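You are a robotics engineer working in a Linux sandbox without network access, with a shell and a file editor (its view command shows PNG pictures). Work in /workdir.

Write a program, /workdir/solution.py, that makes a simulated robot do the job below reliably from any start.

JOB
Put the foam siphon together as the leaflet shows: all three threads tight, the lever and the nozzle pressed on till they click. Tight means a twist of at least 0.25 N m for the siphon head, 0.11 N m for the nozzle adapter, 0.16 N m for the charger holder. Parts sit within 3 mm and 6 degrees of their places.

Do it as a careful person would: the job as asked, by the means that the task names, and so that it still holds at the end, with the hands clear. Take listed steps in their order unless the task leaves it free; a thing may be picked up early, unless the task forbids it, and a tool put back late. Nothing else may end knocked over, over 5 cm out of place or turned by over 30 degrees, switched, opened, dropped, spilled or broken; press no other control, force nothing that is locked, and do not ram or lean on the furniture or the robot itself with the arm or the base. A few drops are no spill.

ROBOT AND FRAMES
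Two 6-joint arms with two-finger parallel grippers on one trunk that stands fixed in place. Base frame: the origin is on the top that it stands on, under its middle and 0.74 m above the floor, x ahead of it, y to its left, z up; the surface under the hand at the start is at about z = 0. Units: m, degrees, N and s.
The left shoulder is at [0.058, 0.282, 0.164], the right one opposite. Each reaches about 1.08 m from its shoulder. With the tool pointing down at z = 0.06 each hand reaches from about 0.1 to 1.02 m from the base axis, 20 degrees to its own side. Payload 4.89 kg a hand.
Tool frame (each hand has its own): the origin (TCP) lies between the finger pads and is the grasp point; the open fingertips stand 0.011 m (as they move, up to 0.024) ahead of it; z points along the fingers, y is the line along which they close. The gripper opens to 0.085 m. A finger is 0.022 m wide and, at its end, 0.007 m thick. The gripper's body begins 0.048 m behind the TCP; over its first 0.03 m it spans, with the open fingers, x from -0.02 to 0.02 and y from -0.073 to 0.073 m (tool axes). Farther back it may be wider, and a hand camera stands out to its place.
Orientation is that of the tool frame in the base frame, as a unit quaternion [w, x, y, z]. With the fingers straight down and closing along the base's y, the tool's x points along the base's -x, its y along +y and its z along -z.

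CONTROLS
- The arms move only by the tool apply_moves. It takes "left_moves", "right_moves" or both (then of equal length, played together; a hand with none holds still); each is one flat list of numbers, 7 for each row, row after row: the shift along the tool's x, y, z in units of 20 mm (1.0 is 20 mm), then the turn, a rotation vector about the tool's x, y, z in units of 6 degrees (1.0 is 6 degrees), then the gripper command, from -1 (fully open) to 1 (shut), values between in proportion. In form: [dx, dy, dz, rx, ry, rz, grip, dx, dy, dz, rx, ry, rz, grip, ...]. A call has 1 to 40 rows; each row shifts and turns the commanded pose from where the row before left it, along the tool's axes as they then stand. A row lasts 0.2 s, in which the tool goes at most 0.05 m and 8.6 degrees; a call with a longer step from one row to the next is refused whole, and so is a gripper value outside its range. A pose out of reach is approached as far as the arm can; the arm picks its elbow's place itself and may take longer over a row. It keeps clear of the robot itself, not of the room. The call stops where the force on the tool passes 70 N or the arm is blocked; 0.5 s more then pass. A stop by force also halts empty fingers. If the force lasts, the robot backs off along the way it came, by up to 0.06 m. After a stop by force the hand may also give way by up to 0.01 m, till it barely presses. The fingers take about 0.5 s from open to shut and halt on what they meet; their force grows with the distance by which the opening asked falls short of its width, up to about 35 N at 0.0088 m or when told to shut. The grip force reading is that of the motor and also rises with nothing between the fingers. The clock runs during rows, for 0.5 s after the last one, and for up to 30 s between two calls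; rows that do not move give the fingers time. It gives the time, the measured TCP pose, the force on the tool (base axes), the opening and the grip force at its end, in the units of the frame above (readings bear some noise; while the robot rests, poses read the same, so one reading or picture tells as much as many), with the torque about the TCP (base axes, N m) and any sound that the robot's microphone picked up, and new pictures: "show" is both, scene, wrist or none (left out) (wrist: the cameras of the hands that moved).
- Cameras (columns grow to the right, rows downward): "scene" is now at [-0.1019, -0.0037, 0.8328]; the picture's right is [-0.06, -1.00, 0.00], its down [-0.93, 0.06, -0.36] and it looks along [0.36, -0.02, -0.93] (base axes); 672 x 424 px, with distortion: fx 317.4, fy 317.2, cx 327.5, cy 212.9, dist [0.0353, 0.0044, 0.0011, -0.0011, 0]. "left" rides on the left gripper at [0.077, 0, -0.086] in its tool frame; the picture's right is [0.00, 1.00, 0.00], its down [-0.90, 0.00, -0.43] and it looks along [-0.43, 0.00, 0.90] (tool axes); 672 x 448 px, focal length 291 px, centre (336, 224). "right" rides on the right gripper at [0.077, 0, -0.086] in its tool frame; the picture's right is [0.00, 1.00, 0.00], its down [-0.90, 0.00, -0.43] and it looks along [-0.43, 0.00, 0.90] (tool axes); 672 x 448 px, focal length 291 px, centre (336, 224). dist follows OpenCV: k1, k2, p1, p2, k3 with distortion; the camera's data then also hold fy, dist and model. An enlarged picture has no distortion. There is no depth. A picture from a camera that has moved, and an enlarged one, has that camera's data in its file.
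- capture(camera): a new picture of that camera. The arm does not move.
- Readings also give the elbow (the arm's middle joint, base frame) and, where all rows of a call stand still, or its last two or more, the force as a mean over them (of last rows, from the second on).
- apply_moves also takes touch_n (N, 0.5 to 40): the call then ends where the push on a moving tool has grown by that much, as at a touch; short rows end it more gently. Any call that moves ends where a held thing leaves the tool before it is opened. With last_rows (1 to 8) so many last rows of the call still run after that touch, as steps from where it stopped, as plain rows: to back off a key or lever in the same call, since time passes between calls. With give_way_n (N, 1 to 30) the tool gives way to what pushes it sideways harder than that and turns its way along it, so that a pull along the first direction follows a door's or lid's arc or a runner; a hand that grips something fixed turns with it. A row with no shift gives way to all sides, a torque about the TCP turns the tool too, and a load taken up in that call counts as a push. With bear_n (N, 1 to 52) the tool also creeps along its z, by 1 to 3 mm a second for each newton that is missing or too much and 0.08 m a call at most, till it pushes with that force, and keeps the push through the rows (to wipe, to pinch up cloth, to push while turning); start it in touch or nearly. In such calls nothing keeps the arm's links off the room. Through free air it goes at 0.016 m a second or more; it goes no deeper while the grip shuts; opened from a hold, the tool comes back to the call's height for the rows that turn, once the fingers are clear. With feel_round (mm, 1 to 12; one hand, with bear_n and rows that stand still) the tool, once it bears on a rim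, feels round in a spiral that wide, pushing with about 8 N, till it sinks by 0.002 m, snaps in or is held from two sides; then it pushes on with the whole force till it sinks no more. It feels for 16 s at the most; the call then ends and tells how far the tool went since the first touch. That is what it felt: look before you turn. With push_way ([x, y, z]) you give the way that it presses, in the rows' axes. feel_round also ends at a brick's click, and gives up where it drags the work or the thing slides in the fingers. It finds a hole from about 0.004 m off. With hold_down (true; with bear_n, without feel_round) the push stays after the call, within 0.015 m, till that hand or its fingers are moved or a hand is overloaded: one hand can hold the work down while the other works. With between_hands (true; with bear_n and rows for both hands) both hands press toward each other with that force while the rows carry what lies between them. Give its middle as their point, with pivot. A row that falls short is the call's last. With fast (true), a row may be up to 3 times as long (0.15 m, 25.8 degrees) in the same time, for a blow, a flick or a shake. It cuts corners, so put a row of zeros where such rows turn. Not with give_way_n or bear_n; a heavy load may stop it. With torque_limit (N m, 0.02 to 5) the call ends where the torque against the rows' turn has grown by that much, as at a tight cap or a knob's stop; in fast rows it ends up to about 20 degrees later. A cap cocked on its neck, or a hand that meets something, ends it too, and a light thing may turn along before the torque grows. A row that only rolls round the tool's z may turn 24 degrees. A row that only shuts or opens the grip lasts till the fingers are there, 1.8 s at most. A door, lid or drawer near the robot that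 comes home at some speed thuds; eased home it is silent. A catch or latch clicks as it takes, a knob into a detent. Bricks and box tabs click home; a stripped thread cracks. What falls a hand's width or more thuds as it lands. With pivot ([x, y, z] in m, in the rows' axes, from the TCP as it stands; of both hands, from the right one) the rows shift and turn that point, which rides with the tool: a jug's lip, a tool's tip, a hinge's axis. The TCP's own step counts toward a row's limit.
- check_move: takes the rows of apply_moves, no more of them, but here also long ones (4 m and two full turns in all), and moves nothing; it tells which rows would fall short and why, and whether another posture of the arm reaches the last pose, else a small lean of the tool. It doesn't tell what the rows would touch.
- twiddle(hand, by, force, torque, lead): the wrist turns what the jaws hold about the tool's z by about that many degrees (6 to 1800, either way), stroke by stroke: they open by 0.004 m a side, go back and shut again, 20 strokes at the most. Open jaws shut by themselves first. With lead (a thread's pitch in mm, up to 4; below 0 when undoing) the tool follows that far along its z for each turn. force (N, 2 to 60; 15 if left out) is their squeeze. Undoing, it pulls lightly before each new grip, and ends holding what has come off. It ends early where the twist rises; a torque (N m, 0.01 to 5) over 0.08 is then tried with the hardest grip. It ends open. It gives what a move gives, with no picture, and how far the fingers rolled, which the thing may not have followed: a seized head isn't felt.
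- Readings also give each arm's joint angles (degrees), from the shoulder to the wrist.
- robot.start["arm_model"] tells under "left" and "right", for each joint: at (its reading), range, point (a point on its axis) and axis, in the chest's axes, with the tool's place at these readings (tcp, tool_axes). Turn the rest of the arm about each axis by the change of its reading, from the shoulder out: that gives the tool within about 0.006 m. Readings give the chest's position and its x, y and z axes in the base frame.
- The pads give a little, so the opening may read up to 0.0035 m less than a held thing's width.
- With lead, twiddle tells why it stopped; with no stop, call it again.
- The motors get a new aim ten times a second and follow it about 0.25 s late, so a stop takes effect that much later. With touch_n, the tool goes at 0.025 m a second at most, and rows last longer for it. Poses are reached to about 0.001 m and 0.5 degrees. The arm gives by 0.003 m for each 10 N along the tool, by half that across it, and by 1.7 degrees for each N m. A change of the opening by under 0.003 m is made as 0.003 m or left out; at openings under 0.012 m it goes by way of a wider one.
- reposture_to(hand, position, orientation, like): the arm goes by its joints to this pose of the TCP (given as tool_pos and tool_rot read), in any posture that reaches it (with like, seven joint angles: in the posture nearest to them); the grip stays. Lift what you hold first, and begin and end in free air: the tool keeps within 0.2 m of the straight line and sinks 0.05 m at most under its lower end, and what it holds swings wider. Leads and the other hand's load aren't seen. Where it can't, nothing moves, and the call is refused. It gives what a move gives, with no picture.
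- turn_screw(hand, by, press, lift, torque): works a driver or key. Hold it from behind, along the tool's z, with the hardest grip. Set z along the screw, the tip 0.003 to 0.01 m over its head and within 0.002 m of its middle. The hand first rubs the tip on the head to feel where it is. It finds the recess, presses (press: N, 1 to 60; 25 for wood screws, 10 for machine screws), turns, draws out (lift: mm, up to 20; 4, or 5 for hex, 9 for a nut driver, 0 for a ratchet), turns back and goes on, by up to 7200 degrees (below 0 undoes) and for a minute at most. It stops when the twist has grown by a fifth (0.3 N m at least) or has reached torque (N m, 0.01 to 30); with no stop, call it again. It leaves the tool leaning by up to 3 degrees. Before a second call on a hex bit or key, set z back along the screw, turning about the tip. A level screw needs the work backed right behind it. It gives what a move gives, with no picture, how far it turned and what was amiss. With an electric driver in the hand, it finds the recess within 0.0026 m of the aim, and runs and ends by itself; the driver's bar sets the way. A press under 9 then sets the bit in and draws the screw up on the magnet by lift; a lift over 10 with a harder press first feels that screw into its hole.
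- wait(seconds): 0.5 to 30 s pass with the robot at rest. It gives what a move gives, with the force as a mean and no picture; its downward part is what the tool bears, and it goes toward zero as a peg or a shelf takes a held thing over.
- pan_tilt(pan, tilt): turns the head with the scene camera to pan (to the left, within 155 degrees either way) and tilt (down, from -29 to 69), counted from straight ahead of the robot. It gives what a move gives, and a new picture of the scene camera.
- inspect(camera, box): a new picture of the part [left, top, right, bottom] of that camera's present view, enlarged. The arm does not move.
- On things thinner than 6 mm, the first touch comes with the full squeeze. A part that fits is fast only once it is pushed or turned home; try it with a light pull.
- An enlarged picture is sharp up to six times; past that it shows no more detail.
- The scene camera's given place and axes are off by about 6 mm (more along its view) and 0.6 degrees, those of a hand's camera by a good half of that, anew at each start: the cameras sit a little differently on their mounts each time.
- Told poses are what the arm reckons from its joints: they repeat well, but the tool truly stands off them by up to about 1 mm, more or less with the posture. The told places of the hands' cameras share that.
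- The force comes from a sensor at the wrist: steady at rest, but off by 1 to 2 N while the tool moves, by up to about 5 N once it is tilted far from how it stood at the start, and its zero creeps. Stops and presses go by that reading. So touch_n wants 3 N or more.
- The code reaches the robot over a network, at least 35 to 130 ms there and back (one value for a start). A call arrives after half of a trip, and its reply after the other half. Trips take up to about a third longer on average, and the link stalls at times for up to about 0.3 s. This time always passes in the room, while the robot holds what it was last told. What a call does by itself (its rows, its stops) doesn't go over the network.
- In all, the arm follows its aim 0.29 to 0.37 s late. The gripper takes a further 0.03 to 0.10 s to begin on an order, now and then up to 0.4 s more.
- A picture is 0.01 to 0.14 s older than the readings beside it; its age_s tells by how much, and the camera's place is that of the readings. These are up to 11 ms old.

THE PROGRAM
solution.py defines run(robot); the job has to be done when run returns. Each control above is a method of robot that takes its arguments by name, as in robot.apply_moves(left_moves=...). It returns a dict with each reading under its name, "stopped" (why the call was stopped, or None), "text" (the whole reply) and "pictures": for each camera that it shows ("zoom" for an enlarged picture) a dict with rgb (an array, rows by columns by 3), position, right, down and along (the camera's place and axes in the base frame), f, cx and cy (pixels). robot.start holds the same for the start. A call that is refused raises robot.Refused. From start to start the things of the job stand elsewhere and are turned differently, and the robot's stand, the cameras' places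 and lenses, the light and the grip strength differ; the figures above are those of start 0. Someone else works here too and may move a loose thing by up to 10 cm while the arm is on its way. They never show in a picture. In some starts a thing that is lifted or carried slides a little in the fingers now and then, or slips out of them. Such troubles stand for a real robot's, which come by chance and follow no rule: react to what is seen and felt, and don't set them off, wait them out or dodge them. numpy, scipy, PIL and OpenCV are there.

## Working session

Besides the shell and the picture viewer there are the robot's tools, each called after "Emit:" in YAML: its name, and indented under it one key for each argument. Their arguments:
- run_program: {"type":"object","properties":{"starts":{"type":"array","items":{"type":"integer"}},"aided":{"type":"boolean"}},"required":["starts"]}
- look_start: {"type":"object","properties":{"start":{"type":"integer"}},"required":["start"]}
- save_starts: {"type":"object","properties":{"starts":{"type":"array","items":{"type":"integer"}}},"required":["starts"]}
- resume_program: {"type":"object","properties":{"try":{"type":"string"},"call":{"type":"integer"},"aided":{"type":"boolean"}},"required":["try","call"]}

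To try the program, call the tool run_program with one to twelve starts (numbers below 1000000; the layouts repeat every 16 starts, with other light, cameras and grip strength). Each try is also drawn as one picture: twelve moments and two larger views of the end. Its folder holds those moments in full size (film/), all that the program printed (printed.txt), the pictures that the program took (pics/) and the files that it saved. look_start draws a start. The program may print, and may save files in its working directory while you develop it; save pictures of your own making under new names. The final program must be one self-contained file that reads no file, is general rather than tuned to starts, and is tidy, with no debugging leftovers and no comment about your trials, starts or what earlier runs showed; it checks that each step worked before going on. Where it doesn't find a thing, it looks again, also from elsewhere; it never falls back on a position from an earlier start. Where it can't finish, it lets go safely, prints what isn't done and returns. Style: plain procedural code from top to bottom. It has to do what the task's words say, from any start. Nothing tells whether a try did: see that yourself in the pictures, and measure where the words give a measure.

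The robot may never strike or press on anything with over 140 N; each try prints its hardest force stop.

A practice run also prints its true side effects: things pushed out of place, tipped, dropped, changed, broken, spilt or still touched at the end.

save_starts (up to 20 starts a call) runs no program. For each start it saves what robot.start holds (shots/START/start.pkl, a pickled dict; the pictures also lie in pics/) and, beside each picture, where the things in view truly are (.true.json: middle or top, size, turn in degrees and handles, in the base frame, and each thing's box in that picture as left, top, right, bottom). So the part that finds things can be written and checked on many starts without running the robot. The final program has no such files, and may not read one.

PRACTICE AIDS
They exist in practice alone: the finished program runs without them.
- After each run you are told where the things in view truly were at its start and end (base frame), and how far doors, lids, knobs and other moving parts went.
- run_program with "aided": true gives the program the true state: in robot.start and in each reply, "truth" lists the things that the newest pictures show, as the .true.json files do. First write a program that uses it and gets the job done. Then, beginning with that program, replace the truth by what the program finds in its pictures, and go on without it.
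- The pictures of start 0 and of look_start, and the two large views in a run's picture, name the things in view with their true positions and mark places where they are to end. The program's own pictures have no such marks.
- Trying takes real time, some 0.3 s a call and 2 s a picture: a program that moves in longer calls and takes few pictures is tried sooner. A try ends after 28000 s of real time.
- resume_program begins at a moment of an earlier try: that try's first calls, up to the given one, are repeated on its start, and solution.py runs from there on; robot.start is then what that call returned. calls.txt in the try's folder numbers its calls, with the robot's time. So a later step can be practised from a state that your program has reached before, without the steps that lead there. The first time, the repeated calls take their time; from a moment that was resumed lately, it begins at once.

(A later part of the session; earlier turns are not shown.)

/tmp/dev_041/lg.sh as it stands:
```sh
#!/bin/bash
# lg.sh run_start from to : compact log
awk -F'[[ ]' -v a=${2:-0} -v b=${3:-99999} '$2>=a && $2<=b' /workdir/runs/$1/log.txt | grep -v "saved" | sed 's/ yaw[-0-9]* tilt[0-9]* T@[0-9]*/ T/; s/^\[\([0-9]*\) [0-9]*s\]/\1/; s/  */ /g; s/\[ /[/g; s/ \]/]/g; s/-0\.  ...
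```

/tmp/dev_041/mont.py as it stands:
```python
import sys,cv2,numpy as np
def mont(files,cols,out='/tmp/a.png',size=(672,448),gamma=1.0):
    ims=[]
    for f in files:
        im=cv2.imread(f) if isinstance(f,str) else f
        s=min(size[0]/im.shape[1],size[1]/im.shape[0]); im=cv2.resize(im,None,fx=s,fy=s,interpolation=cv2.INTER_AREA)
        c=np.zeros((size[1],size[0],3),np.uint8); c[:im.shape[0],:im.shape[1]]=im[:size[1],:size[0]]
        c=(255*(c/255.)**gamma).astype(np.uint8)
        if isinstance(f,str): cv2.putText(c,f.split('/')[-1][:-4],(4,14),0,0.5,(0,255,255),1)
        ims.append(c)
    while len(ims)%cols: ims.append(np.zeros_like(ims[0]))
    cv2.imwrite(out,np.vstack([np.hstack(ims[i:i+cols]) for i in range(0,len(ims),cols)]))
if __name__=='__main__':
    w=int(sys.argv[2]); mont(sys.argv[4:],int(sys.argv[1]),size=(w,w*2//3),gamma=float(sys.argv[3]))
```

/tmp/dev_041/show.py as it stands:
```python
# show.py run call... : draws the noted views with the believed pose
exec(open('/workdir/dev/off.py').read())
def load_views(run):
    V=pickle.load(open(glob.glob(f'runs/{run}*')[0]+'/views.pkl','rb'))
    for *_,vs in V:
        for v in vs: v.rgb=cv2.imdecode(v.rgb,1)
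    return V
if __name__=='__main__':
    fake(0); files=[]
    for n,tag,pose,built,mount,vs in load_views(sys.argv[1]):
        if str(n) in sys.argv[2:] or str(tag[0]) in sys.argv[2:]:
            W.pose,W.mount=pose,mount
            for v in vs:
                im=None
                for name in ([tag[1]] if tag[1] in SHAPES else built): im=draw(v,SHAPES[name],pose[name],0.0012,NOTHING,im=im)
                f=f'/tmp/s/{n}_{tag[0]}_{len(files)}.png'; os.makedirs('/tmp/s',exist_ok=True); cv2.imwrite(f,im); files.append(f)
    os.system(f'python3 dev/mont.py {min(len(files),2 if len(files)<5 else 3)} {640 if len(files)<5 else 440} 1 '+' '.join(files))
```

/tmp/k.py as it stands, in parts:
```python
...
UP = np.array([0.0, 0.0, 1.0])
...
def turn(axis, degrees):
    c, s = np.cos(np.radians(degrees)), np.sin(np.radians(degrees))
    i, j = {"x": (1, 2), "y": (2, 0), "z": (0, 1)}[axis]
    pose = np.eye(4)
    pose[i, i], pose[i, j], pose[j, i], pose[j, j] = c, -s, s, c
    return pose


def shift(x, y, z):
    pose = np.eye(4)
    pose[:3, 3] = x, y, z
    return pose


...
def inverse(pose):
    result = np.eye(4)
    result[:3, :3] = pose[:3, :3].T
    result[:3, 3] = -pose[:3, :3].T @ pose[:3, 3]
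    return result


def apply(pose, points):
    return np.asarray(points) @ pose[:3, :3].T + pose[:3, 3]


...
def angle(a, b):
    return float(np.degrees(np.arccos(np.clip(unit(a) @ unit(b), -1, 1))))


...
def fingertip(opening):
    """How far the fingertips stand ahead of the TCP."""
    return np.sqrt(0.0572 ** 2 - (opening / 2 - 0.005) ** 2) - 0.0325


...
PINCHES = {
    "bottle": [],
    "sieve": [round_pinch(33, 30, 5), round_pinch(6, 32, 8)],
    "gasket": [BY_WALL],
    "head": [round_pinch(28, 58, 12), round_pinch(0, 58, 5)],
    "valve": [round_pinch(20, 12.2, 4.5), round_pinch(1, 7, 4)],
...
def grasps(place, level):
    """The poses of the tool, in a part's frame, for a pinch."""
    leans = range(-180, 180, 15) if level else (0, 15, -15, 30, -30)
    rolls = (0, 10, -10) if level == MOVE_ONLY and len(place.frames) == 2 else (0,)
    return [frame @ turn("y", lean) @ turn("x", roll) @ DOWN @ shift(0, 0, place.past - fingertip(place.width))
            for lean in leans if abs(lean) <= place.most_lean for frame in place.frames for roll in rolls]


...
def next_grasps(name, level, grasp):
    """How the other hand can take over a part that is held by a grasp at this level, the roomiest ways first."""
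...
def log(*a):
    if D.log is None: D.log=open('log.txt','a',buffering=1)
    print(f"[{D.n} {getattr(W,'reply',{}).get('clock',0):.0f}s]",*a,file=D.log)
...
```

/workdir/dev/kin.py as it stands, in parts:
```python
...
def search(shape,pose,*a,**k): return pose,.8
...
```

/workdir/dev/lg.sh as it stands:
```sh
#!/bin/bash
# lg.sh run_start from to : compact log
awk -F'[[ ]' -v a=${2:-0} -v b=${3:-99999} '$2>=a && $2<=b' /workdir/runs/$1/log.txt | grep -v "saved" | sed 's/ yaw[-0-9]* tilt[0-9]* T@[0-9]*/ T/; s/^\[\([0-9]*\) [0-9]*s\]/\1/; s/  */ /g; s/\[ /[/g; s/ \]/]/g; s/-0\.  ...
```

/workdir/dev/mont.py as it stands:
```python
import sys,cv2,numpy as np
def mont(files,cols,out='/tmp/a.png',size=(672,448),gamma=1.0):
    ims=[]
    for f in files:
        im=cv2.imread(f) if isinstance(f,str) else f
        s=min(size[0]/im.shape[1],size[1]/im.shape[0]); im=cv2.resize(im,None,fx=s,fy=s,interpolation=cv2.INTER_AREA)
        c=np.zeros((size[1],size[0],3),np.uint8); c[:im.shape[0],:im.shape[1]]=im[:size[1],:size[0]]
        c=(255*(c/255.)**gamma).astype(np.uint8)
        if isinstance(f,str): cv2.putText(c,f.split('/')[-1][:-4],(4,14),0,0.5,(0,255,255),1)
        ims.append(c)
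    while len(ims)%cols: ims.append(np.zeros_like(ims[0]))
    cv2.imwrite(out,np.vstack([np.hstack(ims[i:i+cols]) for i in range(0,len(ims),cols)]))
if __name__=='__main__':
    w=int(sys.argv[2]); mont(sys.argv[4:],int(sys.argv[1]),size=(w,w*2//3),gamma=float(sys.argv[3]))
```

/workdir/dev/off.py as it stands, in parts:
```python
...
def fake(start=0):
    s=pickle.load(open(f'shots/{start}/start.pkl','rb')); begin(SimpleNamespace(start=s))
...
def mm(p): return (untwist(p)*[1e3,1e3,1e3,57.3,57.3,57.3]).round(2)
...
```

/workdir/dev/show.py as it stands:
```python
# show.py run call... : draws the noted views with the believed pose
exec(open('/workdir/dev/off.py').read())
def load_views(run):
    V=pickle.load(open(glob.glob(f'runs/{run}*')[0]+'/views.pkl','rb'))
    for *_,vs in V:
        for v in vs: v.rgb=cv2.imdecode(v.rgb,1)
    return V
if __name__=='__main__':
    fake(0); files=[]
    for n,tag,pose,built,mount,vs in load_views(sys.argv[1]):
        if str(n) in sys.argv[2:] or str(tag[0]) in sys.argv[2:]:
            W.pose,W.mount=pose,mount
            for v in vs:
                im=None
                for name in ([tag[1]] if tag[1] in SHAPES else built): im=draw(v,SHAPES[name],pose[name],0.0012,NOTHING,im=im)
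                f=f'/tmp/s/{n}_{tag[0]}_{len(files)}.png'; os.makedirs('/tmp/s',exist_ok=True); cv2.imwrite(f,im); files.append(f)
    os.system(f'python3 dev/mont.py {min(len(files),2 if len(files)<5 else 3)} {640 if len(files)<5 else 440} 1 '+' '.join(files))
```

```bash
cd /workdir && W=170 dev/lg.sh 062_start43 40 75; echo; W=170 dev/lg.sh 062_start43 470 600; python3 dev/show.py 062_start65 266 269 310
```

```text
47 close bottle 0.78 [139 -140 73] T[139 -140 73] yaw-173 tilt0
47 way left -1 0 45
50 hover bottle 0.85 [-0.1 -0.5 0 0.1 0.1 0] [139 -140 73] T[139 -140 73] yaw-173 tilt0
54 STOP stopped in row 4 (left hand): the held thing left the tool
55 load bottle 0.32 0.37 [-1.5 0.1 12 0 0.2 0] [139.1 -140.6 132.9] T[139 -141 73] yaw-173 tilt0
56 load bottle 0.32 0.39 [6.1 -0.1 12.5 -0.5 -16.5 -0.1] [139.5 -141.1 132.9] T[139 -141 73] yaw-173 tilt0
59 laid bottle [0.26 0 0]
66 close bottle 0.0 [260.5 0 73] T[139 -141 73] yaw-173 tilt0
74 close bottle 0.0 [260.5 0 73] T[139 -141 73] yaw-173 tilt0

472 load lever 0.61 0.59 [0.5 0.2 0.1 0.2 -0.6 -0.4] [359 -23.9 67.6] T[359 -25 68] yaw117 tilt90
475 laid lever [0.36 0.02 0]
483 close lever 0.75 [360.2 20.3 8] T[361 19 8] yaw-158 tilt90
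483 way right 1 0 4
486 hover lever 0.67 [-0.1 0.5 0 0 -0.1 0.6] [360.2 20.3 8] T[361 19 8] yaw-158 tilt90
491 load lever 0.37 0.61 [10.9 0.3 5.7 -0.9 -31.5 -0.5] [359.6 20.1 68.4] T[360 18 68] yaw-116 tilt90
492 TROUBLE add_part no way to hand the lever over
495 laid lever [0.36 0.02 0]
499 start lever 1
505 close lever 0.76 [359.1 28.6 8] T[359 28 8] yaw-124 tilt90
505 way left 1 0 4
508 hover lever 0.54 [-0.6 -0.4 0 0 0 -0.7] [359.1 28.6 8] T[359 28 8] yaw-124 tilt90
512 STOP stopped in row 4 (left hand): the held thing left the tool
513 load lever 0.03 0.11 [-12.6 -0.1 18.3 0.1 39 -0.2] [358.5 27.7 67.9] T[386 -18 8] yaw-149 tilt90
514 TROUBLE add_part the lever has left the fingers
515 start lever 2
521 close lever 0.18 [358.5 27.7 8.1] T[386 -18 8] yaw-145 tilt90
529 close lever 0.16 [358.5 27.7 8.1] T[386 -18 8] yaw-145 tilt90
546 close lever 0.73 [385.3 -17 8] T[386 -18 8] yaw-145 tilt90
546 way right 1 0 4
549 hover lever 0.61 [0 0.9 0 0 0 0.9] [385.3 -17 8] T[386 -18 8] yaw-145 tilt90
554 load lever 0.43 0.59 [7.3 0.2 3.7 -0.1 -20.9 -1] [385.1 -16.4 68.4] T[386 -18 68] yaw-168 tilt90
555 TROUBLE add_part no way to hand the lever over
558 laid lever [0.36 0.02 0]
562 start lever 3
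568 close lever 0.68 [362.5 25.5 8] T[363 25 8] yaw-124 tilt90
568 way left 1 0 4
573 hover lever 0.55 [-0.1 -0.5 0 0 0 0.1] [362.5 25.5 8] T[363 25 8] yaw-124 tilt90
578 load lever 0.47 0.45 [-0.2 0.1 -1 0.7 0.3 -0.2] [362.7 24.7 68.3] T[363 24 68] yaw34 tilt90
582 load lever 0.59 0.61 [0 0.6 -0.1 0.5 -0.4 -0.7] [407 -107.6 100.9] T[407 -107 100] yaw142 tilt38
584 meet lever 0.91 [0.7 0.3 0 0.7 -0.2 0.5] [406.8 -107.6 100.7] T[407 -107 100] yaw142 tilt38
590 load lever 0.88 0.87 [0.5 0.1 0 0.2 -0.8 0.2] [405.6 -106.8 100.1] T[406 -107 100] yaw142 tilt38
590 plan lever right 0 True
592 siphon 1 0.62 [0.8 0.5 0 0.1 -0.1 0.2] [137 -139.7 162.3] T[137 -140 162] yaw-64 tilt0
595 siphon 1 0.61 [0.1 0.1 0 0 -0.1 -0.1] [137 -139.6 162.3] T[137 -140 162] yaw-64 tilt0
598 siphon 1 0.61 [0 0 0 0 -0.1 -0.1] [137 -139.6 162.3] T[137 -140 162] yaw-64 tilt0
```

View /tmp/a.png

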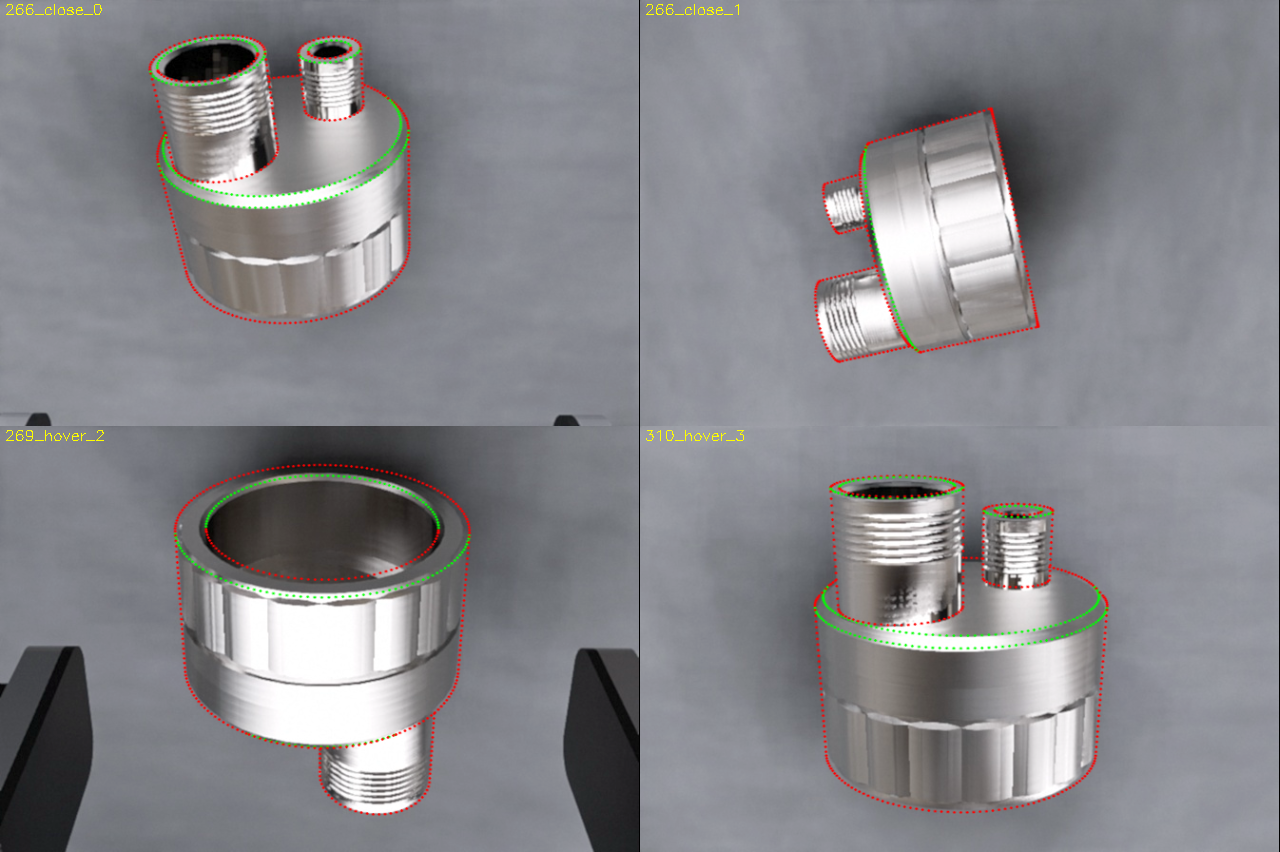

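```bash
cd /workdir && export OMP_NUM_THREADS=1; python3 - <<'E'
import re,glob,numpy as np
good=[];bad=[]
for f in glob.glob('runs/0[456][0-9]_*/log.txt'):
    for l in open(f):
        m=re.search(r'hover (\w+) ([\d.]+) \[.*?\] \[(.*?)\] yaw.*T@(\d+)\[(.*?)\]',l)
        if m and int(m[4])==int(l[1:].split()[0]):
            d=np.linalg.norm(np.array(m[3].split(),float)-np.array(m[5].split(),float))
            (good if d<4 else bad).append((float(m[2]),m[1],round(d)))
print(len(good),sorted(good)[:30]); print(sorted(bad))
E
cat dev/off.py | cut -c1-200 | head -30; sed -n 1,206p dev/p5_look.py
```

```text
603 [(0.23, 'head', 1), (0.24, 'head', 1), (0.25, 'head', 1), (0.25, 'head', 1), (0.26, 'head', 1), (0.28, 'head', 1), (0.31, 'head', 1), (0.31, 'holder', 3), (0.32, 'head', 1), (0.32, 'head', 1), (0.32, 'holder', 3), (0.33, 'holder', 3), (0.35, 'head', 0), (0.37, 'gasket', 1), (0.37, 'sieve', 1), (0.37, 'sieve', 1), (0.38, 'holder', 1), (0.39, 'head', 1), (0.39, 'holder', 0), (0.39, 'holder', 1), (0.4, 'holder', 0), (0.4, 'holder', 1), (0.41, 'adapter', 2), (0.41, 'holder', 1), (0.41, 'holder', 1), (0.41, 'sieve', 1), (0.42, 'holder', 0), (0.42, 'holder', 1), (0.42, 'holder', 1), (0.43, 'gasket', 1)]
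[(0.34, 'gasket', 4), (0.44, 'bottle', 18), (0.52, 'holder', 8)]
import pickle,sys,glob,time,os
os.chdir('/workdir'); sys.path.insert(0,'dev')
from mont import mont
for f in sorted(glob.glob('dev/p[0-9]*.py')): exec(compile(open(f).read(),f,'exec'))
np.set_printoptions(precision=4,suppress=True,linewidth=160)
def fake(start=0):
    s=pickle.load(open(f'shots/{start}/start.pkl','rb')); begin(SimpleNamespace(start=s))
def mkview(h,T,p,opening=0.085):
    W.tool[h]=T; W.opening[h]=opening; return make_view(h,p)
def load_survey(d):
    o,t=pickle.load(open(d+'/out.pkl','rb')); fake()
    return [mkview(h,T,p) for h,T,p in o if h in HANDS],[mkview(h[:-1],T,p) for h,T,p in o if h not in HANDS],t
def draw(view,shape,pose,spacing=0.0007,blockers=None,gamma=0.8,im=None,up=1,col=None):
    if im is None:
        im=(255*(view.rgb[:,:,::-1]/255)**gamma).astype('uint8').copy()
        if up!=1: im=cv2.resize(im,None,fx=up,fy=up,interpolation=cv2.INTER_CUBIC)
    P,T,w=outline(shape,pose,view,spacing,blockers)
    for u,k in zip((project(view,apply(pose,P))+.5)*up-.5,w): cv2.circle(im,tuple((u*16).astype(int)),12,col or ((0,0,255) if k>.6 else (0,255,0)),-1,cv2.LINE_AA,4)
    return im
def mm(p): return (untwist(p)*[1e3,1e3,1e3,57.3,57.3,57.3]).round(2)
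NAMES={'bottle':'siphon bottle','sieve':'infusion sieve','gasket':'head gasket','head':'siphon head','valve':'piston valve','adapter':'nozzle adapter','charger':'gas charger','holder':'charger holder'
def survey_of(k):
    d=glob.glob(f'runs/00[89]_start{k}')[0]; V,pads,t=pickle.load(open(d+'/out.pkl','rb')); fake(k)
    for v in V:
        W.q=v.q; w=make_view(v.hand,dict(position=v.told[:3,3],right=v.told[:3,0],down=v.told[:3,1],along=v.told[:3,2],rgb=v.rgb,f=v.f,cx=v.middle[0]+.5,cy=v.middle[1]+.5))
        v.tool,v.robot=w.tool,w.robot
    c=f'/tmp/mountc{k}.pkl'
    if not os.path.exists(c):
        for h in HANDS:
            for v in pads[h]: v.tool=np.eye(4)


# ---------------------------------------------------------------- looking

def look(hand, box=None):
    """A new view from a hand's camera, enlarged to a box of its picture if one is given."""
    if box is None:
        return make_view(hand, W.robot.capture(camera=hand)["pictures"][hand])
    return make_view(hand, W.robot.inspect(camera=hand, box=[int(edge) for edge in box])["pictures"]["zoom"])


def pad_views(hand):
    """Enlarged views of the open finger pads, as seen in the tool frame."""
    views = [look(hand, box) for box in ((130, 250, 310, 410), (362, 250, 542, 410))]
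    for view in views:
        view.tool = np.eye(4)
    return views


def true_camera(hand, views):
    """Find how the camera sits on its mount from where it sees the pads. Gives how clearly they showed."""
    W.mount[hand] = W.told_mount[hand]
    guesses = [search(PADS, shift(0, 0, z), views, grid(0.001, 0.013, 0.013, 0.001), 0.001)[0]
               for z in np.arange(-0.015, 0.016, 0.003)]
    fits = [fit(PADS, guess, views, (0.005, 0.005, 0.005, 1, 1, 1), (0.001, 0.0005, 0.00025, 0.00015), None, 0.0005)
            for guess in guesses]
    pads, agreement = max(fits, key=lambda result: result[1])
    W.mount[hand] = inverse(pads) @ W.told_mount[hand]
    note("pads", hand, round(agreement, 2))  #D
    return agreement


# Tints as shares of red and green, how far they may be off, and brightness relative to the table.
TINTS = {"red": (0.70, 0.15, 0.22, 0.08, 1.4), "green": (0.21, 0.53, 0.12, 0.25, 1.5),
         "blue": (0.14, 0.32, 0.07, 0.7, 1.4), "navy": (0.13, 0.28, 0.08, 0.25, 0.7),
         "black": (0.31, 0.32, 0.09, 0, 0.3), "dark": (0.33, 0.33, 0.09, 0, 0.62),
         "white": (0.34, 0.335, 0.04, 1.3, 9), "gold": (0.50, 0.39, 0.11, 0.15, 1.8), "shiny": (0.34, 0.33, 0.08, 0, 9)}
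TABLE_STEP = 0.003


def balls_of(names):
    return np.vstack([np.zeros((0, 4))] + [moved(W.pose[name], SHAPES[name].balls) for name in names if name in W.pose])


def paint_box(image, view, pose, box, value):
    corners = project(view, apply(pose, list(itertools.product(*box.T))))
    cv2.fillConvexPoly(image, cv2.convexHull(np.clip(corners, -5000, 5000).astype(np.int32)), value)


def free_map(view, blockers):
    """Where a picture shows neither the robot nor these balls."""
    free = np.ones(view.rgb.shape[:2], np.float32)
    for box in hand_boxes(view.opening)[:-1]:
        paint_box(free, view, view.tool, box + [[-0.001], [0.001]], 0)
    balls = np.vstack([view.robot, blockers])
    depths = apply(inverse(camera_of(view)), balls[:, :3])[:, 2]
    balls, depths = balls[depths > 0.05], depths[depths > 0.05]
    for pixel, radius in zip(project(view, balls[:, :3]).astype(int).tolist(), view.f * balls[:, 3] / depths):
        cv2.circle(free, pixel, int(1.15 * radius + 1), 0, -1)
    return free


def tint_map(view, tint):
    """Where a picture has a tint that is not just that of a rack."""
    racks = tuple(rack for rack in ("black rack", "white rack") if rack in W.pose)
    if (tint, racks) not in view.edges:
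        rgb = cv2.GaussianBlur(view.rgb.astype(np.float32), (0, 0), 0.6) / W.table_colour[view.hand] + np.float32(0.03)
        light = rgb.mean(2)
        red, green, off, darkest, brightest = TINTS[tint]
        found = np.hypot(rgb[..., 0] / 3 / light - red, rgb[..., 1] / 3 / light - green) < off
        found &= (light > darkest) & (light < brightest)
        kernel = np.ones((2 * int(view.f / 200) + 3,) * 2, np.uint8)
        if tint == "shiny":
            glints, streaks = (cv2.morphologyEx(light, way, kernel) for way in (cv2.MORPH_TOPHAT, cv2.MORPH_BLACKHAT))
            found &= (glints > 0.09) | (streaks > 0.12) | (light > 1.9) | (rgb[..., 0] > 1.13 * rgb[..., 2])
        for rack in racks:
            plate = np.zeros(light.shape, np.uint8)
            paint_box(plate, view, W.pose[rack], SHAPES[rack].solids[0].box * 1.02, 1)
            if plate.any():
                ratio = light / np.median(light[plate > 0])
                found &= (plate == 0) | (ratio > 1.3 if rack == "black rack" else np.abs(ratio - 0.98) > 0.09)
        found = found.astype(np.float32)
        if tint == "shiny":
            found = cv2.morphologyEx(found, cv2.MORPH_CLOSE, kernel, iterations=2)
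        view.edges[tint, racks] = found
    return view.edges[tint, racks]


def likely_places(name, views):
    """Places on the table where the views agree on a patch of a thing's tint and size, the best first.

    After a mishap, fainter patches count too, and so does the strip between the leaflet and the wall.
    """
    shape, far = SHAPES[name], 0.7 if W.tries else 0.6
    cells = np.dstack(np.meshgrid(np.arange(-0.06, far, TABLE_STEP), np.arange(-0.62, 0.6, TABLE_STEP), shape.height))
    blockers = balls_of(set(W.pose) - {name})
    tall, tinted, seen = blockers[blockers[:, 2] > 0.008] + (0, 0, 0, 0.003), 0, 0.7
    for view in views:
        pixels = project(view, cells)
        free = sample(free_map(view, tall), pixels) * in_frame(view, pixels)
        tinted, seen = tinted + free * sample(tint_map(view, shape.tint), pixels), seen + free
    width = max(0.2 * min(shape.size, 0.06 if name in PARTS else 0.2) / TABLE_STEP, 1)
    patch = cv2.GaussianBlur(tinted / seen, (0, 0), width) - cv2.GaussianBlur(tinted / seen, (0, 0), 3 * width)
    peaks = patch == cv2.dilate(patch, np.ones((2 * int(2 * width) + 1,) * 2))
    peaks &= patch > 0.3 * patch.max() / (1 + W.tries)
    places = np.c_[cells[peaks], patch[peaks]][np.argsort(-patch[peaks])]
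    taken = np.vstack([blockers, MAST] + [(*shoulder(hand)[:2], 0.02, 0.09) for hand in HANDS])
    taken = taken[(taken[:, 2] > 0.008) & ((taken[:, 2] < 0.05) | (taken[:, 0] > 0.4))]
    return places[(cdist(places[:, :2], taken[:, :2]) - taken[:, 3]).min(1) > (name != "gasket") * 0.11 - 0.1]


def on_table(pose):
    return shift(*pose[:2, 3], 0) @ turn("z", heading(pose[:3, 0]))


def past_plates(points):
    """How far points lie outside the racks' plates; below zero on a plate."""
    past = [(np.abs(apply(inverse(W.pose[rack]), points)[..., :2]) - SHAPES[rack].solids[0].box[1, :2]).max(-1)
            for rack in ("black rack", "white rack") if rack in W.pose]
    return np.min(past, axis=0, initial=1)


def support_height(point):
    """The height of the table, or of the rack's plate, under a point."""
    return PLATE * (past_plates(point) < 0)


def set_down(name, pose):
    """The pose raised or lowered till the thing touches what is under it."""
    under = support_height(middle_of(name, pose))
    if name == "gasket" and "black rack" in W.pose and abs(pose[2, 2]) > 0.98:
        pedestal = W.pose["black rack"] @ SHAPES["black rack"].solids[3].pose
        under = 0.02 if np.linalg.norm(pedestal[:2, 3] - pose[:2, 3]) < 0.016 else under
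    return raised(pose, under - apply(pose, SHAPES[name].corners)[:, 2].min())


def settled(name, pose):
    """A measured pose made exact, if it is all but one in which the thing rests."""
    middle = middle_of(name, pose)
    for rest in SHAPES[name].rests:
        up = pose[:3, :3] @ rest[2, :3]
        if angle(up, UP) < 3.5:
            level = set_down(name, shift(*middle) @ twist(np.r_[0, 0, 0, np.cross(up, UP)]) @ shift(*-middle) @ pose)
            return level if abs(middle_of(name, level)[2] - middle[2]) < 0.003 else pose
    return pose


def resting_poses(name, place, rest):
    """The poses in which a thing may rest on one of its sides at a place."""
    shape = SHAPES[name]
    round_on_end = len(shape.solids) == 1 and shape.solids[0].profile is not None and abs(rest[2, 2]) > 0.99
    yaws = [0] if round_on_end else np.arange(0, 360, 15 if name in PARTS else 6)
    return [set_down(name, shift(*place) @ turn("z", yaw) @ rest @ shift(*-shape.middle)) for yaw in yaws]


def middle_of(name, pose=None):
    return apply(W.pose[name] if pose is None else pose, SHAPES[name].middle)


def clearest(views, point, blockers, count):
    """The views that show a point from nearest by."""
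    def shows(view):
        eye, to_tool, boxes = camera_of(view)[:3, 3], inverse(view.tool), hand_boxes(view.opening)[:-1]
        return (in_frame(view, project(view, point), 15)
                and not behind_balls(np.vstack([blockers, view.robot]), point[None], eye)[0]
                and not behind_boxes(boxes, apply(to_tool, point[None]), apply(to_tool, eye))[0])

    def pixel_size(view):
        return np.linalg.norm(camera_of(view)[:3, 3] - point) / view.f

    return sorted(filter(shows, views), key=pixel_size)[:count]


def tint_share(name, pose, views):
    """How much of a thing at this pose would have its tint."""
    points = moved(pose, SHAPES[name].balls)[None, :, :3]
    return np.mean([sample(tint_map(view, SHAPES[name].tint), project(view, points)).mean() for view in views])


def poses_at(name, place, views, rests, reach):
    """The poses near a place in which a thing matches the views best, each with its merit."""
    shape, blockers = SHAPES[name], balls_of(set(PARTS) - {name})
    views = clearest(views, place, blockers, 5 if name in PARTS else 8)
    if len(views) < 1 + (name in PARTS):
        return []
    step = reach / 8
    found = [search(shape, pose, views, grid(step, reach, reach), step, blockers, shape.tint)
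             for rest in rests for pose in resting_poses(name, place, rest)]
    fits, shifts = [], grid(0.002, 0.004, 0.004, 0.008 if name in PARTS else 0)
    for pose, _ in sorted(found, key=lambda guess: -guess[1])[:6]:
        pose, _ = search(shape, pose, views, shifts, 0.002, blockers, shape.tint)
        spread = (0.004, 0.004, 0.004, 8, 8, 8) if name in PARTS else (0.01, 0.01, 0.0002, 0.1, 0.1, 5)
        pose, agreement = fit(shape, pose, views, spread, (0.004, 0.003, 0.002, 0.0015), blockers, shape.size / 25)
        fits.append((pose, agreement * min(1, 1.25 * tint_share(name, pose, views))))
    return sorted(fits, key=lambda result: -result[1])


def find_leaflet(views):
    """The leaflet stands beyond the parts and faces the robot."""
    shape, blockers = SHAPES["leaflet"], np.zeros((0, 4))
    views = [view for view in views if camera_of(view)[0, 3] > 0.24]
    found = [search(shape, shift(0.58, y, 0) @ turn("z", yaw), views, grid(0.006, 0.09, 0.06), 0.006, blockers)
             for y in np.arange(-0.24, 0.37, 0.12) for yaw in range(-120, -59, 3)]
    fits = [fit(shape, pose, views, (0.01, 0.01, 0.0002, 0.1, 0.1, 3), (0.008, 0.005, 0.003), blockers, 0.008)
            for pose, _ in sorted(found, key=lambda guess: -guess[1])[:4]]
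    return max(fits, key=lambda result: result[1])[0]
```

```bash
cd /workdir && export OMP_NUM_THREADS=1; grep -h -B1 "no longer" runs/0[45]*/log.txt | grep hover | cut -c1-150; cat > /tmp/a.py <<'E'
exec(open('/workdir/dev/off.py').read())
fake(11)
n,t,w=pickle.load(open('runs/062_start43/state_lever.pkl','rb')); vars(W).update(w)
V=pickle.load(open('runs/062_start43/views.pkl','rb'))
for call,a,pose,built,mount,views in V:
    if call in (578,):
        tool=views[0].tool; grip=inverse(tool)@pose['lever']; print(call,a,mm(grip),mm(inverse(grip)))
        pads=shift(0,0,fingertip(0.004)-0.005)
        for sw in range(-50,51,10):
            g=pads@turn('y',sw)@inverse(pads)@grip
            ng=next_grasps('lever',1,inverse(g))
            print(sw,len(ng),'hub',(apply(g,(0,0,.008))*1000).round(),[round(angle(inverse(g)[:3,2],o[:3,2])) for o in grasps(PINCHES['lever'][0],0)], [round(angle(o[:3,2],-UP)) for o in ng])
E
python3 /tmp/a.py; grep -n -A4 '"lever"' dev/p1_shapes.py
```

```text
[567 1235s] hover holder 0.33 [-0.   0.2 -0.  -0.   0.   0.9] [231.1  96.   15.5] yaw104 tilt86 T@567[228  95  15] yaw-78 tilt90
[576 1272s] hover holder 0.32 [ 0.6 -0.4  0.   0.  -0.   0.1] [230.8  96.   15. ] yaw104 tilt86 T@576[228  95  15] yaw-78 tilt90
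[586 1310s] hover holder 0.31 [-0.   0.5 -0.   0.  -0.   1.1] [231.   96.   15.5] yaw104 tilt86 T@586[228  95  15] yaw-78 tilt90
[643 1311s] hover nozzle 0.01 [ 0.3 -0.2  0.   0.  -0.   0.1] [ 402.3 -177.1    8. ] yaw-56 tilt90 nozzle:-
578 ('load', 'lever') [ 30.48  14.41  17.63  41.91  82.66 -42.28] [ 17.73 -33.07  -6.32 -41.91 -82.66  42.28]
-50 10 hub [24.  8. 45.] [117, 117, 127, 106, 106, 127, 134, 95, 95, 134] [0, 0, 15, 15, 15, 15, 30, 30, 30, 30]
-40 10 hub [28.  8. 41.] [112, 112, 120, 103, 103, 120, 126, 94, 94, 126] [0, 0, 15, 15, 15, 15, 30, 30, 30, 30]
-30 10 hub [31.  8. 36.] [107, 107, 113, 100, 100, 113, 117, 93, 93, 117] [0, 0, 15, 15, 15, 15, 30, 30, 30, 30]
-20 10 hub [34.  8. 30.] [102, 102, 105, 97, 97, 105, 108, 92, 92, 108] [0, 0, 15, 15, 15, 15, 30, 30, 30, 30]
-10 10 hub [35.  8. 24.] [96, 96, 98, 94, 94, 98, 99, 91, 91, 99] [0, 0, 15, 15, 15, 15, 30, 30, 30, 30]
0 8 hub [35.  8. 18.] [90, 90, 90, 90, 90, 90, 90, 90, 90, 90] [0, 0, 15, 15, 15, 15, 30, 30]
10 4 hub [34.  8. 12.] [84, 84, 82, 87, 87, 82, 81, 89, 89, 81] [15, 15, 30, 30]
20 0 hub [32.  8.  6.] [79, 79, 75, 83, 83, 75, 72, 88, 88, 72] []
30 0 hub [29.  8.  0.] [73, 73, 67, 80, 80, 67, 63, 87, 87, 63] []
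40 0 hub [26.  8. -5.] [68, 68, 60, 77, 77, 60, 54, 86, 86, 54] []
50 0 hub [21.  8. -9.] [63, 63, 54, 74, 74, 54, 46, 86, 86, 46] []
89:    "lever": shape(block((-8, -6.5, 0), (8, 6.5, 16)),
90-                   block((-8, -43, -2.1), (8, 0, 2.1), shift(0, -0.0065, 0.013) @ turn("x", 36))),
91-    "charger": shape(lathe([(0, 0), (4.3, 0), (4.3, 5), (8.9, 13.7), (8.9, 56), (6.7, 61.6), (3.8, 65), (0, 65)])),
92-    "holder": shape(lathe([(12.6, 0), (13.7, 0), (14.5, 1.5), (14.7, 56.8), (9.4, 60), (0, 60), (0, 56), (12.6, 56)])),
93-    "nozzle": shape(lathe([(5.6, 0), (8, 0), (8, 29.4), (6.5, 42), (4.4, 42), (4.6, 1)])),
--
105:PARTS = ("bottle", "sieve", "gasket", "head", "valve", "adapter", "lever", "charger", "holder", "nozzle")
106-ON_FOOT, ON_SIDE, ON_TOP = np.eye(4), turn("x", 90), turn("x", 180)
107-TOPPLED_HEAD = [turn("y", tilt) @ turn("z", spin) for tilt, spin in
108-                ((90, 0), (90, 90), (90, 180), (90, 270), (135, -115), (121, 79), (144, 121), (162, 173))]
109-for name, tint, height, rests in (
--
116:        ("lever", "dark", 0.01, [turn("y", 90), turn("y", -90), turn("x", 144), turn("x", -19)]),
117-        ("charger", "gold", 0.03, [ON_FOOT, ON_SIDE]),
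118-        ("holder", "dark", 0.018, [ON_SIDE, ON_FOOT, ON_TOP]),
119-        ("nozzle", "green", 0.01, [ON_SIDE, ON_FOOT, ON_TOP]),
120-        ("black rack", "black", 0.008, [ON_FOOT]),
```

```bash
cd /workdir && export OMP_NUM_THREADS=1; python3 dev/show.py 062_start43 486 491 554 578; grep -h "load lever" runs/05[3-8]*/log.txt runs/062*/log.txt | awk '$6>$5+0.06' | cut -c1-170; for r in 062_start43; do grep -E "^\[(486|491|549|554|573|578) " runs/$r/log.txt | cut -c1-200; done
```

```text
[408 776s] load lever 0.67 0.77 [ 1.1 -0.4 -0.3 -0.6 -3.3  0.4] [395.7 184.4 117.2] yaw-106 tilt61 lever:-
[423 819s] load lever 0.65 0.72 [-1.6 -0.1 -0.3 -0.3  3.5 -0.2] [291.4  42.6 234. ] yaw-10 tilt0 lever:-
[437 901s] load lever 0.39 0.5 [-0.1  0.1 -0.4 -0.4 -1.6  0.2] [217.8  77.7  68. ] yaw-38 tilt90 lever:-
[461 952s] load lever 0.48 0.57 [ 1.1 -0.1  1.7 -0.2 -4.9  0.2] [305.2  17.7 234.7] yaw-30 tilt0 lever:-
[521 1109s] load lever 0.62 0.76 [ 10.3  -0.1   4.9   0.  -31.5  -0.4] [ 339.7 -179.1   68.1] yaw27 tilt90 lever:-
[543 1162s] load lever 0.48 0.68 [ 2.6 -0.3 -1.7 -0.2 -9.7 -0.3] [ 333.4 -174.5   64.6] yaw126 tilt144 lever:-
[556 1186s] load lever 0.43 0.68 [-0.9  0.4 -1.9  0.1 -0.7  0.8] [336.8 154.4 107.4] yaw113 tilt160 lever:-
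[568 1210s] load lever 0.67 0.86 [-2.1  0.1  1.1  0.2  3.2 -0.1] [385.9 -68.9 139.7] yaw76 tilt61 lever:-
[391 774s] load lever 0.47 0.56 [-0.1 -0.3  1.  -1.  -0.2  0.6] [344.8 -67.8  75.3] yaw46 tilt90 lever:-
[427 898s] load lever 0.57 0.65 [ 0.6 -0.1 -0.2 -0.5 -2.9  0. ] [ 163.5 -234.6   66.2] yaw-19 tilt93 lever:-
[432 910s] load lever 0.46 0.71 [ 10.2  -0.4   0.7   1.5 -38.8   1.6] [ 312.1 -210.2  111.3] yaw120 tilt36 lever:-
[470 1002s] load lever 0.59 0.66 [ 1.3 -0.1  0.5 -0.1 -2.4 -0.3] [267.6 -84.2 106.9] yaw-61 tilt35 lever:-
[405 830s] load lever 0.55 0.68 [ 14.   -0.4   5.8   0.2 -49.7  -0.7] [ 221.6 -127.3  135.7] yaw85 tilt55 lever:-
[441 920s] load lever 0.5 0.64 [ 1.3 -0.3  0.2 -0.5 -3.7  0.4] [416.5  24.9 113.5] yaw-112 tilt50 lever:-
[453 948s] load lever 0.61 0.72 [-0.7 -0.1 -0.3 -0.1  2.  -0.2] [220.7  32.9 233.1] yaw9 tilt0 lever:-
[403 783s] load lever 0.46 0.54 [-0.2  0.4  0.2  0.9  1.3 -0.6] [395.9 221.5  68.5] yaw-23 tilt90 lever:-
[416 809s] load lever 0.41 0.62 [ 1.3 -0.3  0.4 -0.4 -4.7  0.4] [410.9 -71.2 142.1] yaw-77 tilt53 lever:-
[532 1071s] load lever 0.43 0.61 [ 0.7  0.3  0.5 -0.  -3.2 -0.2] [ 236.6 -161.5  105.7] yaw-59 tilt49 lever:-
[382 762s] load lever 0.36 0.6 [-0.1 -0.8 -3.  -0.5  4.2 -1.1] [159.1 -72.9  68.3] yaw-58 tilt90 lever:-
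[387 774s] load lever 0.44 0.67 [-3.3  0.2 -3.9  0.7  8.  -1.5] [298.7 219.6 110.4] yaw-97 tilt51 lever:-
[400 787s] load lever 0.51 0.68 [ 0.9  0.3 -0.1  0.  -3.5  0.1] [297.3 158.4 104.8] yaw-89 tilt55 lever:-
[412 809s] load lever 0.52 0.63 [-0.4  0.2  1.6  0.6 -0.3 -0.3] [389.1  45.7 232.6] yaw-82 tilt0 lever:-
[396 787s] load lever 0.5 0.58 [-0.3 -0.2  0.7 -0.9 -0.5  0.5] [220.5  39.2  68. ] yaw94 tilt90 lever:-
[409 818s] load lever 0.57 0.66 [-1.5 -0.3  0.  -0.2  2.2  0.3] [ 255.9 -192.1  112.4] yaw-55 tilt63 lever:-
[637 1431s] load lever 0.61 0.76 [-1.8 -0.6 -1.1 -0.7  4.8 -0.4] [426.  159.3  64.4] yaw-36 tilt144 T@637[426 160  65] yaw-36 tilt144
[649 1453s] load lever 0.47 0.59 [-1.6 -0.4  3.1 -0.1  1.9  0.7] [257.1 185.8 138.2] yaw-122 tilt129 T@649[257 186 138] yaw-122 tilt129
[661 1473s] load lever 0.35 0.61 [ 1.4  0.5  0.3  0.9 -3.  -0.4] [409.5 187.8 156.4] yaw-133 tilt59 T@661[409 188 156] yaw-132 tilt57
[664 1404s] load lever 0.7 0.78 [ 2.9  0.6 -1.7  0.6 -5.5 -0.4] [265.6 -76.8 122.7] yaw117 tilt45 T@664[265 -77 124] yaw117 tilt45
[680 1433s] load lever 0.51 0.6 [-1.4  0.1 -0.1 -0.1  3.3 -0.3] [310.4  18.9 234.7] yaw-40 tilt0 T@680[310  17 237] yaw-41 tilt1
[514 1062s] load lever 0.49 0.56 [-0.1 -0.2  0.5 -0.9 -1.3  0.5] [345.3 -67.4  75.9] yaw142 tilt90 T@514[346 -67  76] yaw-152 tilt90
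[519 1069s] load lever 0.03 0.36 [  9.2   0.2   5.1  -0.4 -19.7   1.7] [322.7 -87.1  96.4] yaw64 tilt77 T@519[ 384 -102   14] yaw-167 tilt144
[586 1223s] load lever 0.7 0.79 [ 0.3  0.3 -0.4  0.2 -1.6 -0.3] [ 390.6 -125.1  147.5] yaw71 tilt59 T@586[ 390 -125  147] yaw72 tilt60
[534 1188s] load lever 0.0 0.47 [ 13.8  -1.3   2.3  -0.1 -42.5  -0.3] [ 388.6 -168.1   67.4] yaw150 tilt90 T@534[ 365 -119    6] yaw22 tilt144
[577 1309s] load lever 0.43 0.66 [ 1.7 -0.6 -1.2 -0.6 -5.4 -0.2] [ 363.6 -113.2   64.8] yaw23 tilt144 T@577[ 363 -113   65] yaw23 tilt144
[582 1325s] load lever 0.68 0.75 [-3.1  0.1  4.1 -0.6  4.9 -0.1] [343.2 -14.  115.6] yaw149 tilt144 T@582[342 -14 117] yaw150 tilt146
[590 1334s] load lever 0.51 0.61 [ 2.   0.  -0.3  0.3 -6.8 -0.3] [341.  -13.9 116.9] yaw149 tilt145 T@590[341 -14 117] yaw150 tilt145
[618 1385s] load lever 0.58 0.64 [-0.9 -0.1 -0.2  0.2  1.7 -0.3] [221.9  34.1 234.7] yaw-12 tilt1 T@618[222  33 235] yaw-13 tilt1
[660 1441s] load lever 0.09 0.22 [  8.3  -0.3   4.8  -0.1 -24.6  -0.3] [383.3 206.4  88.1] yaw100 tilt50 T@660[418 145   6] yaw-147 tilt144
[717 1589s] load lever 0.45 0.54 [ 2.2 -0.2 -1.3 -0.5 -6.4  0.2] [ 321.4 -195.5  170.7] yaw109 tilt136 T@717[ 322 -194  170] yaw110 tilt137
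[721 1601s] load lever 0.35 0.54 [ 1.9 -0.4  1.  -0.1 -2.1  0.7] [ 245.6 -189.4  152.3] yaw140 tilt31 T@721[ 243 -188  151] yaw138 tilt33
[726 1605s] load lever 0.37 0.51 [-0.4 -0.6 -0.7  0.3 -1.4 -0.3] [ 263.3 -102.3  130.1] yaw128 tilt41 T@726[ 264 -102  129] yaw128 tilt40
[751 1648s] load lever 0.46 0.67 [ 2.  -0.1  2.   0.3 -5.5 -0.6] [268.3  51.6 235. ] yaw36 tilt0 T@751[269  52 232] yaw36 tilt4
[858 1988s] load lever 0.59 0.71 [ 1.8  0.   1.1 -0.  -5.6 -0. ] [395.6 160.7 234.6] yaw15 tilt0 T@858[395 160 233] yaw15 tilt4
[889 2077s] load lever 0.52 0.59 [ 0.6  0.2  1.5  0.8 -2.4 -1.7] [365.6 -63.5  67.8] yaw-58 tilt18 T@889[365 -64  68] yaw-57 tilt18
[497 1095s] load lever 0.42 0.52 [-0.7  0.4 -3.3  0.4  4.9  0.7] [415.5 -54.5  68.1] yaw40 tilt90 T@497[415 -55  68] yaw-157 tilt90
[525 1150s] load lever 0.49 0.57 [ 1.7 -0.4 -0.2 -0.3 -3.   0.4] [406.1 161.7 235. ] yaw-89 tilt0 T@525[406 162 236] yaw-89 tilt1
[437 915s] load lever 0.57 0.64 [ 10.5  -0.2   6.3  -0.2 -31.7  -0.3] [371.4 128.9  68. ] yaw-125 tilt90 T@437[371 129  68] yaw-51 tilt90
[442 932s] load lever 0.52 0.61 [  9.2   0.4   2.1   0.5 -24.3   0.1] [262.  125.4 164.7] yaw29 tilt53 T@442[262 126 164] yaw29 tilt53
[491 1092s] load lever 0.37 0.61 [ 10.9   0.3   5.7  -0.9 -31.5  -0.5] [359.6  20.1  68.4] yaw-175 tilt90 T@491[360  18  68] yaw-116 tilt90
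[513 1148s] load lever 0.03 0.11 [-12.6  -0.1  18.3   0.1  39.   -0.2] [358.5  27.7  67.9] yaw121 tilt90 T@513[386 -18   8] yaw-149 tilt90
[554 1254s] load lever 0.43 0.59 [  7.3   0.2   3.7  -0.1 -20.9  -1. ] [385.1 -16.4  68.4] yaw-102 tilt90 T@554[386 -18  68] yaw-168 tilt90
[536 1155s] load lever 0.49 0.72 [ 0.5  0.1  1.2 -0.3 -1.8 -0.1] [400.   23.3 100.7] yaw111 tilt47 T@536[401  24 100] yaw110 tilt47
[584 1296s] load lever 0.42 0.51 [ 0.1 -0.3 -0.2 -0.9 -1.6  0.4] [113.8 154.7  67.5] yaw-28 tilt90 T@584[114 155  68] yaw-56 tilt90
[589 1311s] load lever 0.53 0.67 [-0.5 -0.6  1.5 -0.9  0.1  0.9] [335.3 119.9 123.4] yaw-101 tilt53 T@589[335 120 123] yaw-101 tilt53
[486 1086s] hover lever 0.67 [-0.1  0.5  0.   0.  -0.1  0.6] [360.2  20.3   8. ] yaw-6 tilt90 T@486[361  19   8] yaw-158 tilt90
[491 1092s] load lever 0.37 0.61 [ 10.9   0.3   5.7  -0.9 -31.5  -0.5] [359.6  20.1  68.4] yaw-175 tilt90 T@491[360  18  68] yaw-116 tilt90
[549 1248s] hover lever 0.61 [ 0.   0.9  0.   0.  -0.   0.9] [385.3 -17.    8. ] yaw0 tilt90 T@549[386 -18   8] yaw-145 tilt90
[554 1254s] load lever 0.43 0.59 [  7.3   0.2   3.7  -0.1 -20.9  -1. ] [385.1 -16.4  68.4] yaw-102 tilt90 T@554[386 -18  68] yaw-168 tilt90
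[573 1317s] hover lever 0.55 [-0.1 -0.5  0.  -0.   0.   0.1] [362.5  25.5   8. ] yaw-0 tilt90 T@573[363  25   8] yaw-124 tilt90
[578 1324s] load lever 0.47 0.45 [-0.2  0.1 -1.   0.7  0.3 -0.2] [362.7  24.7  68.3] yaw-17 tilt90 T@578[363  24  68] yaw34 tilt90
```

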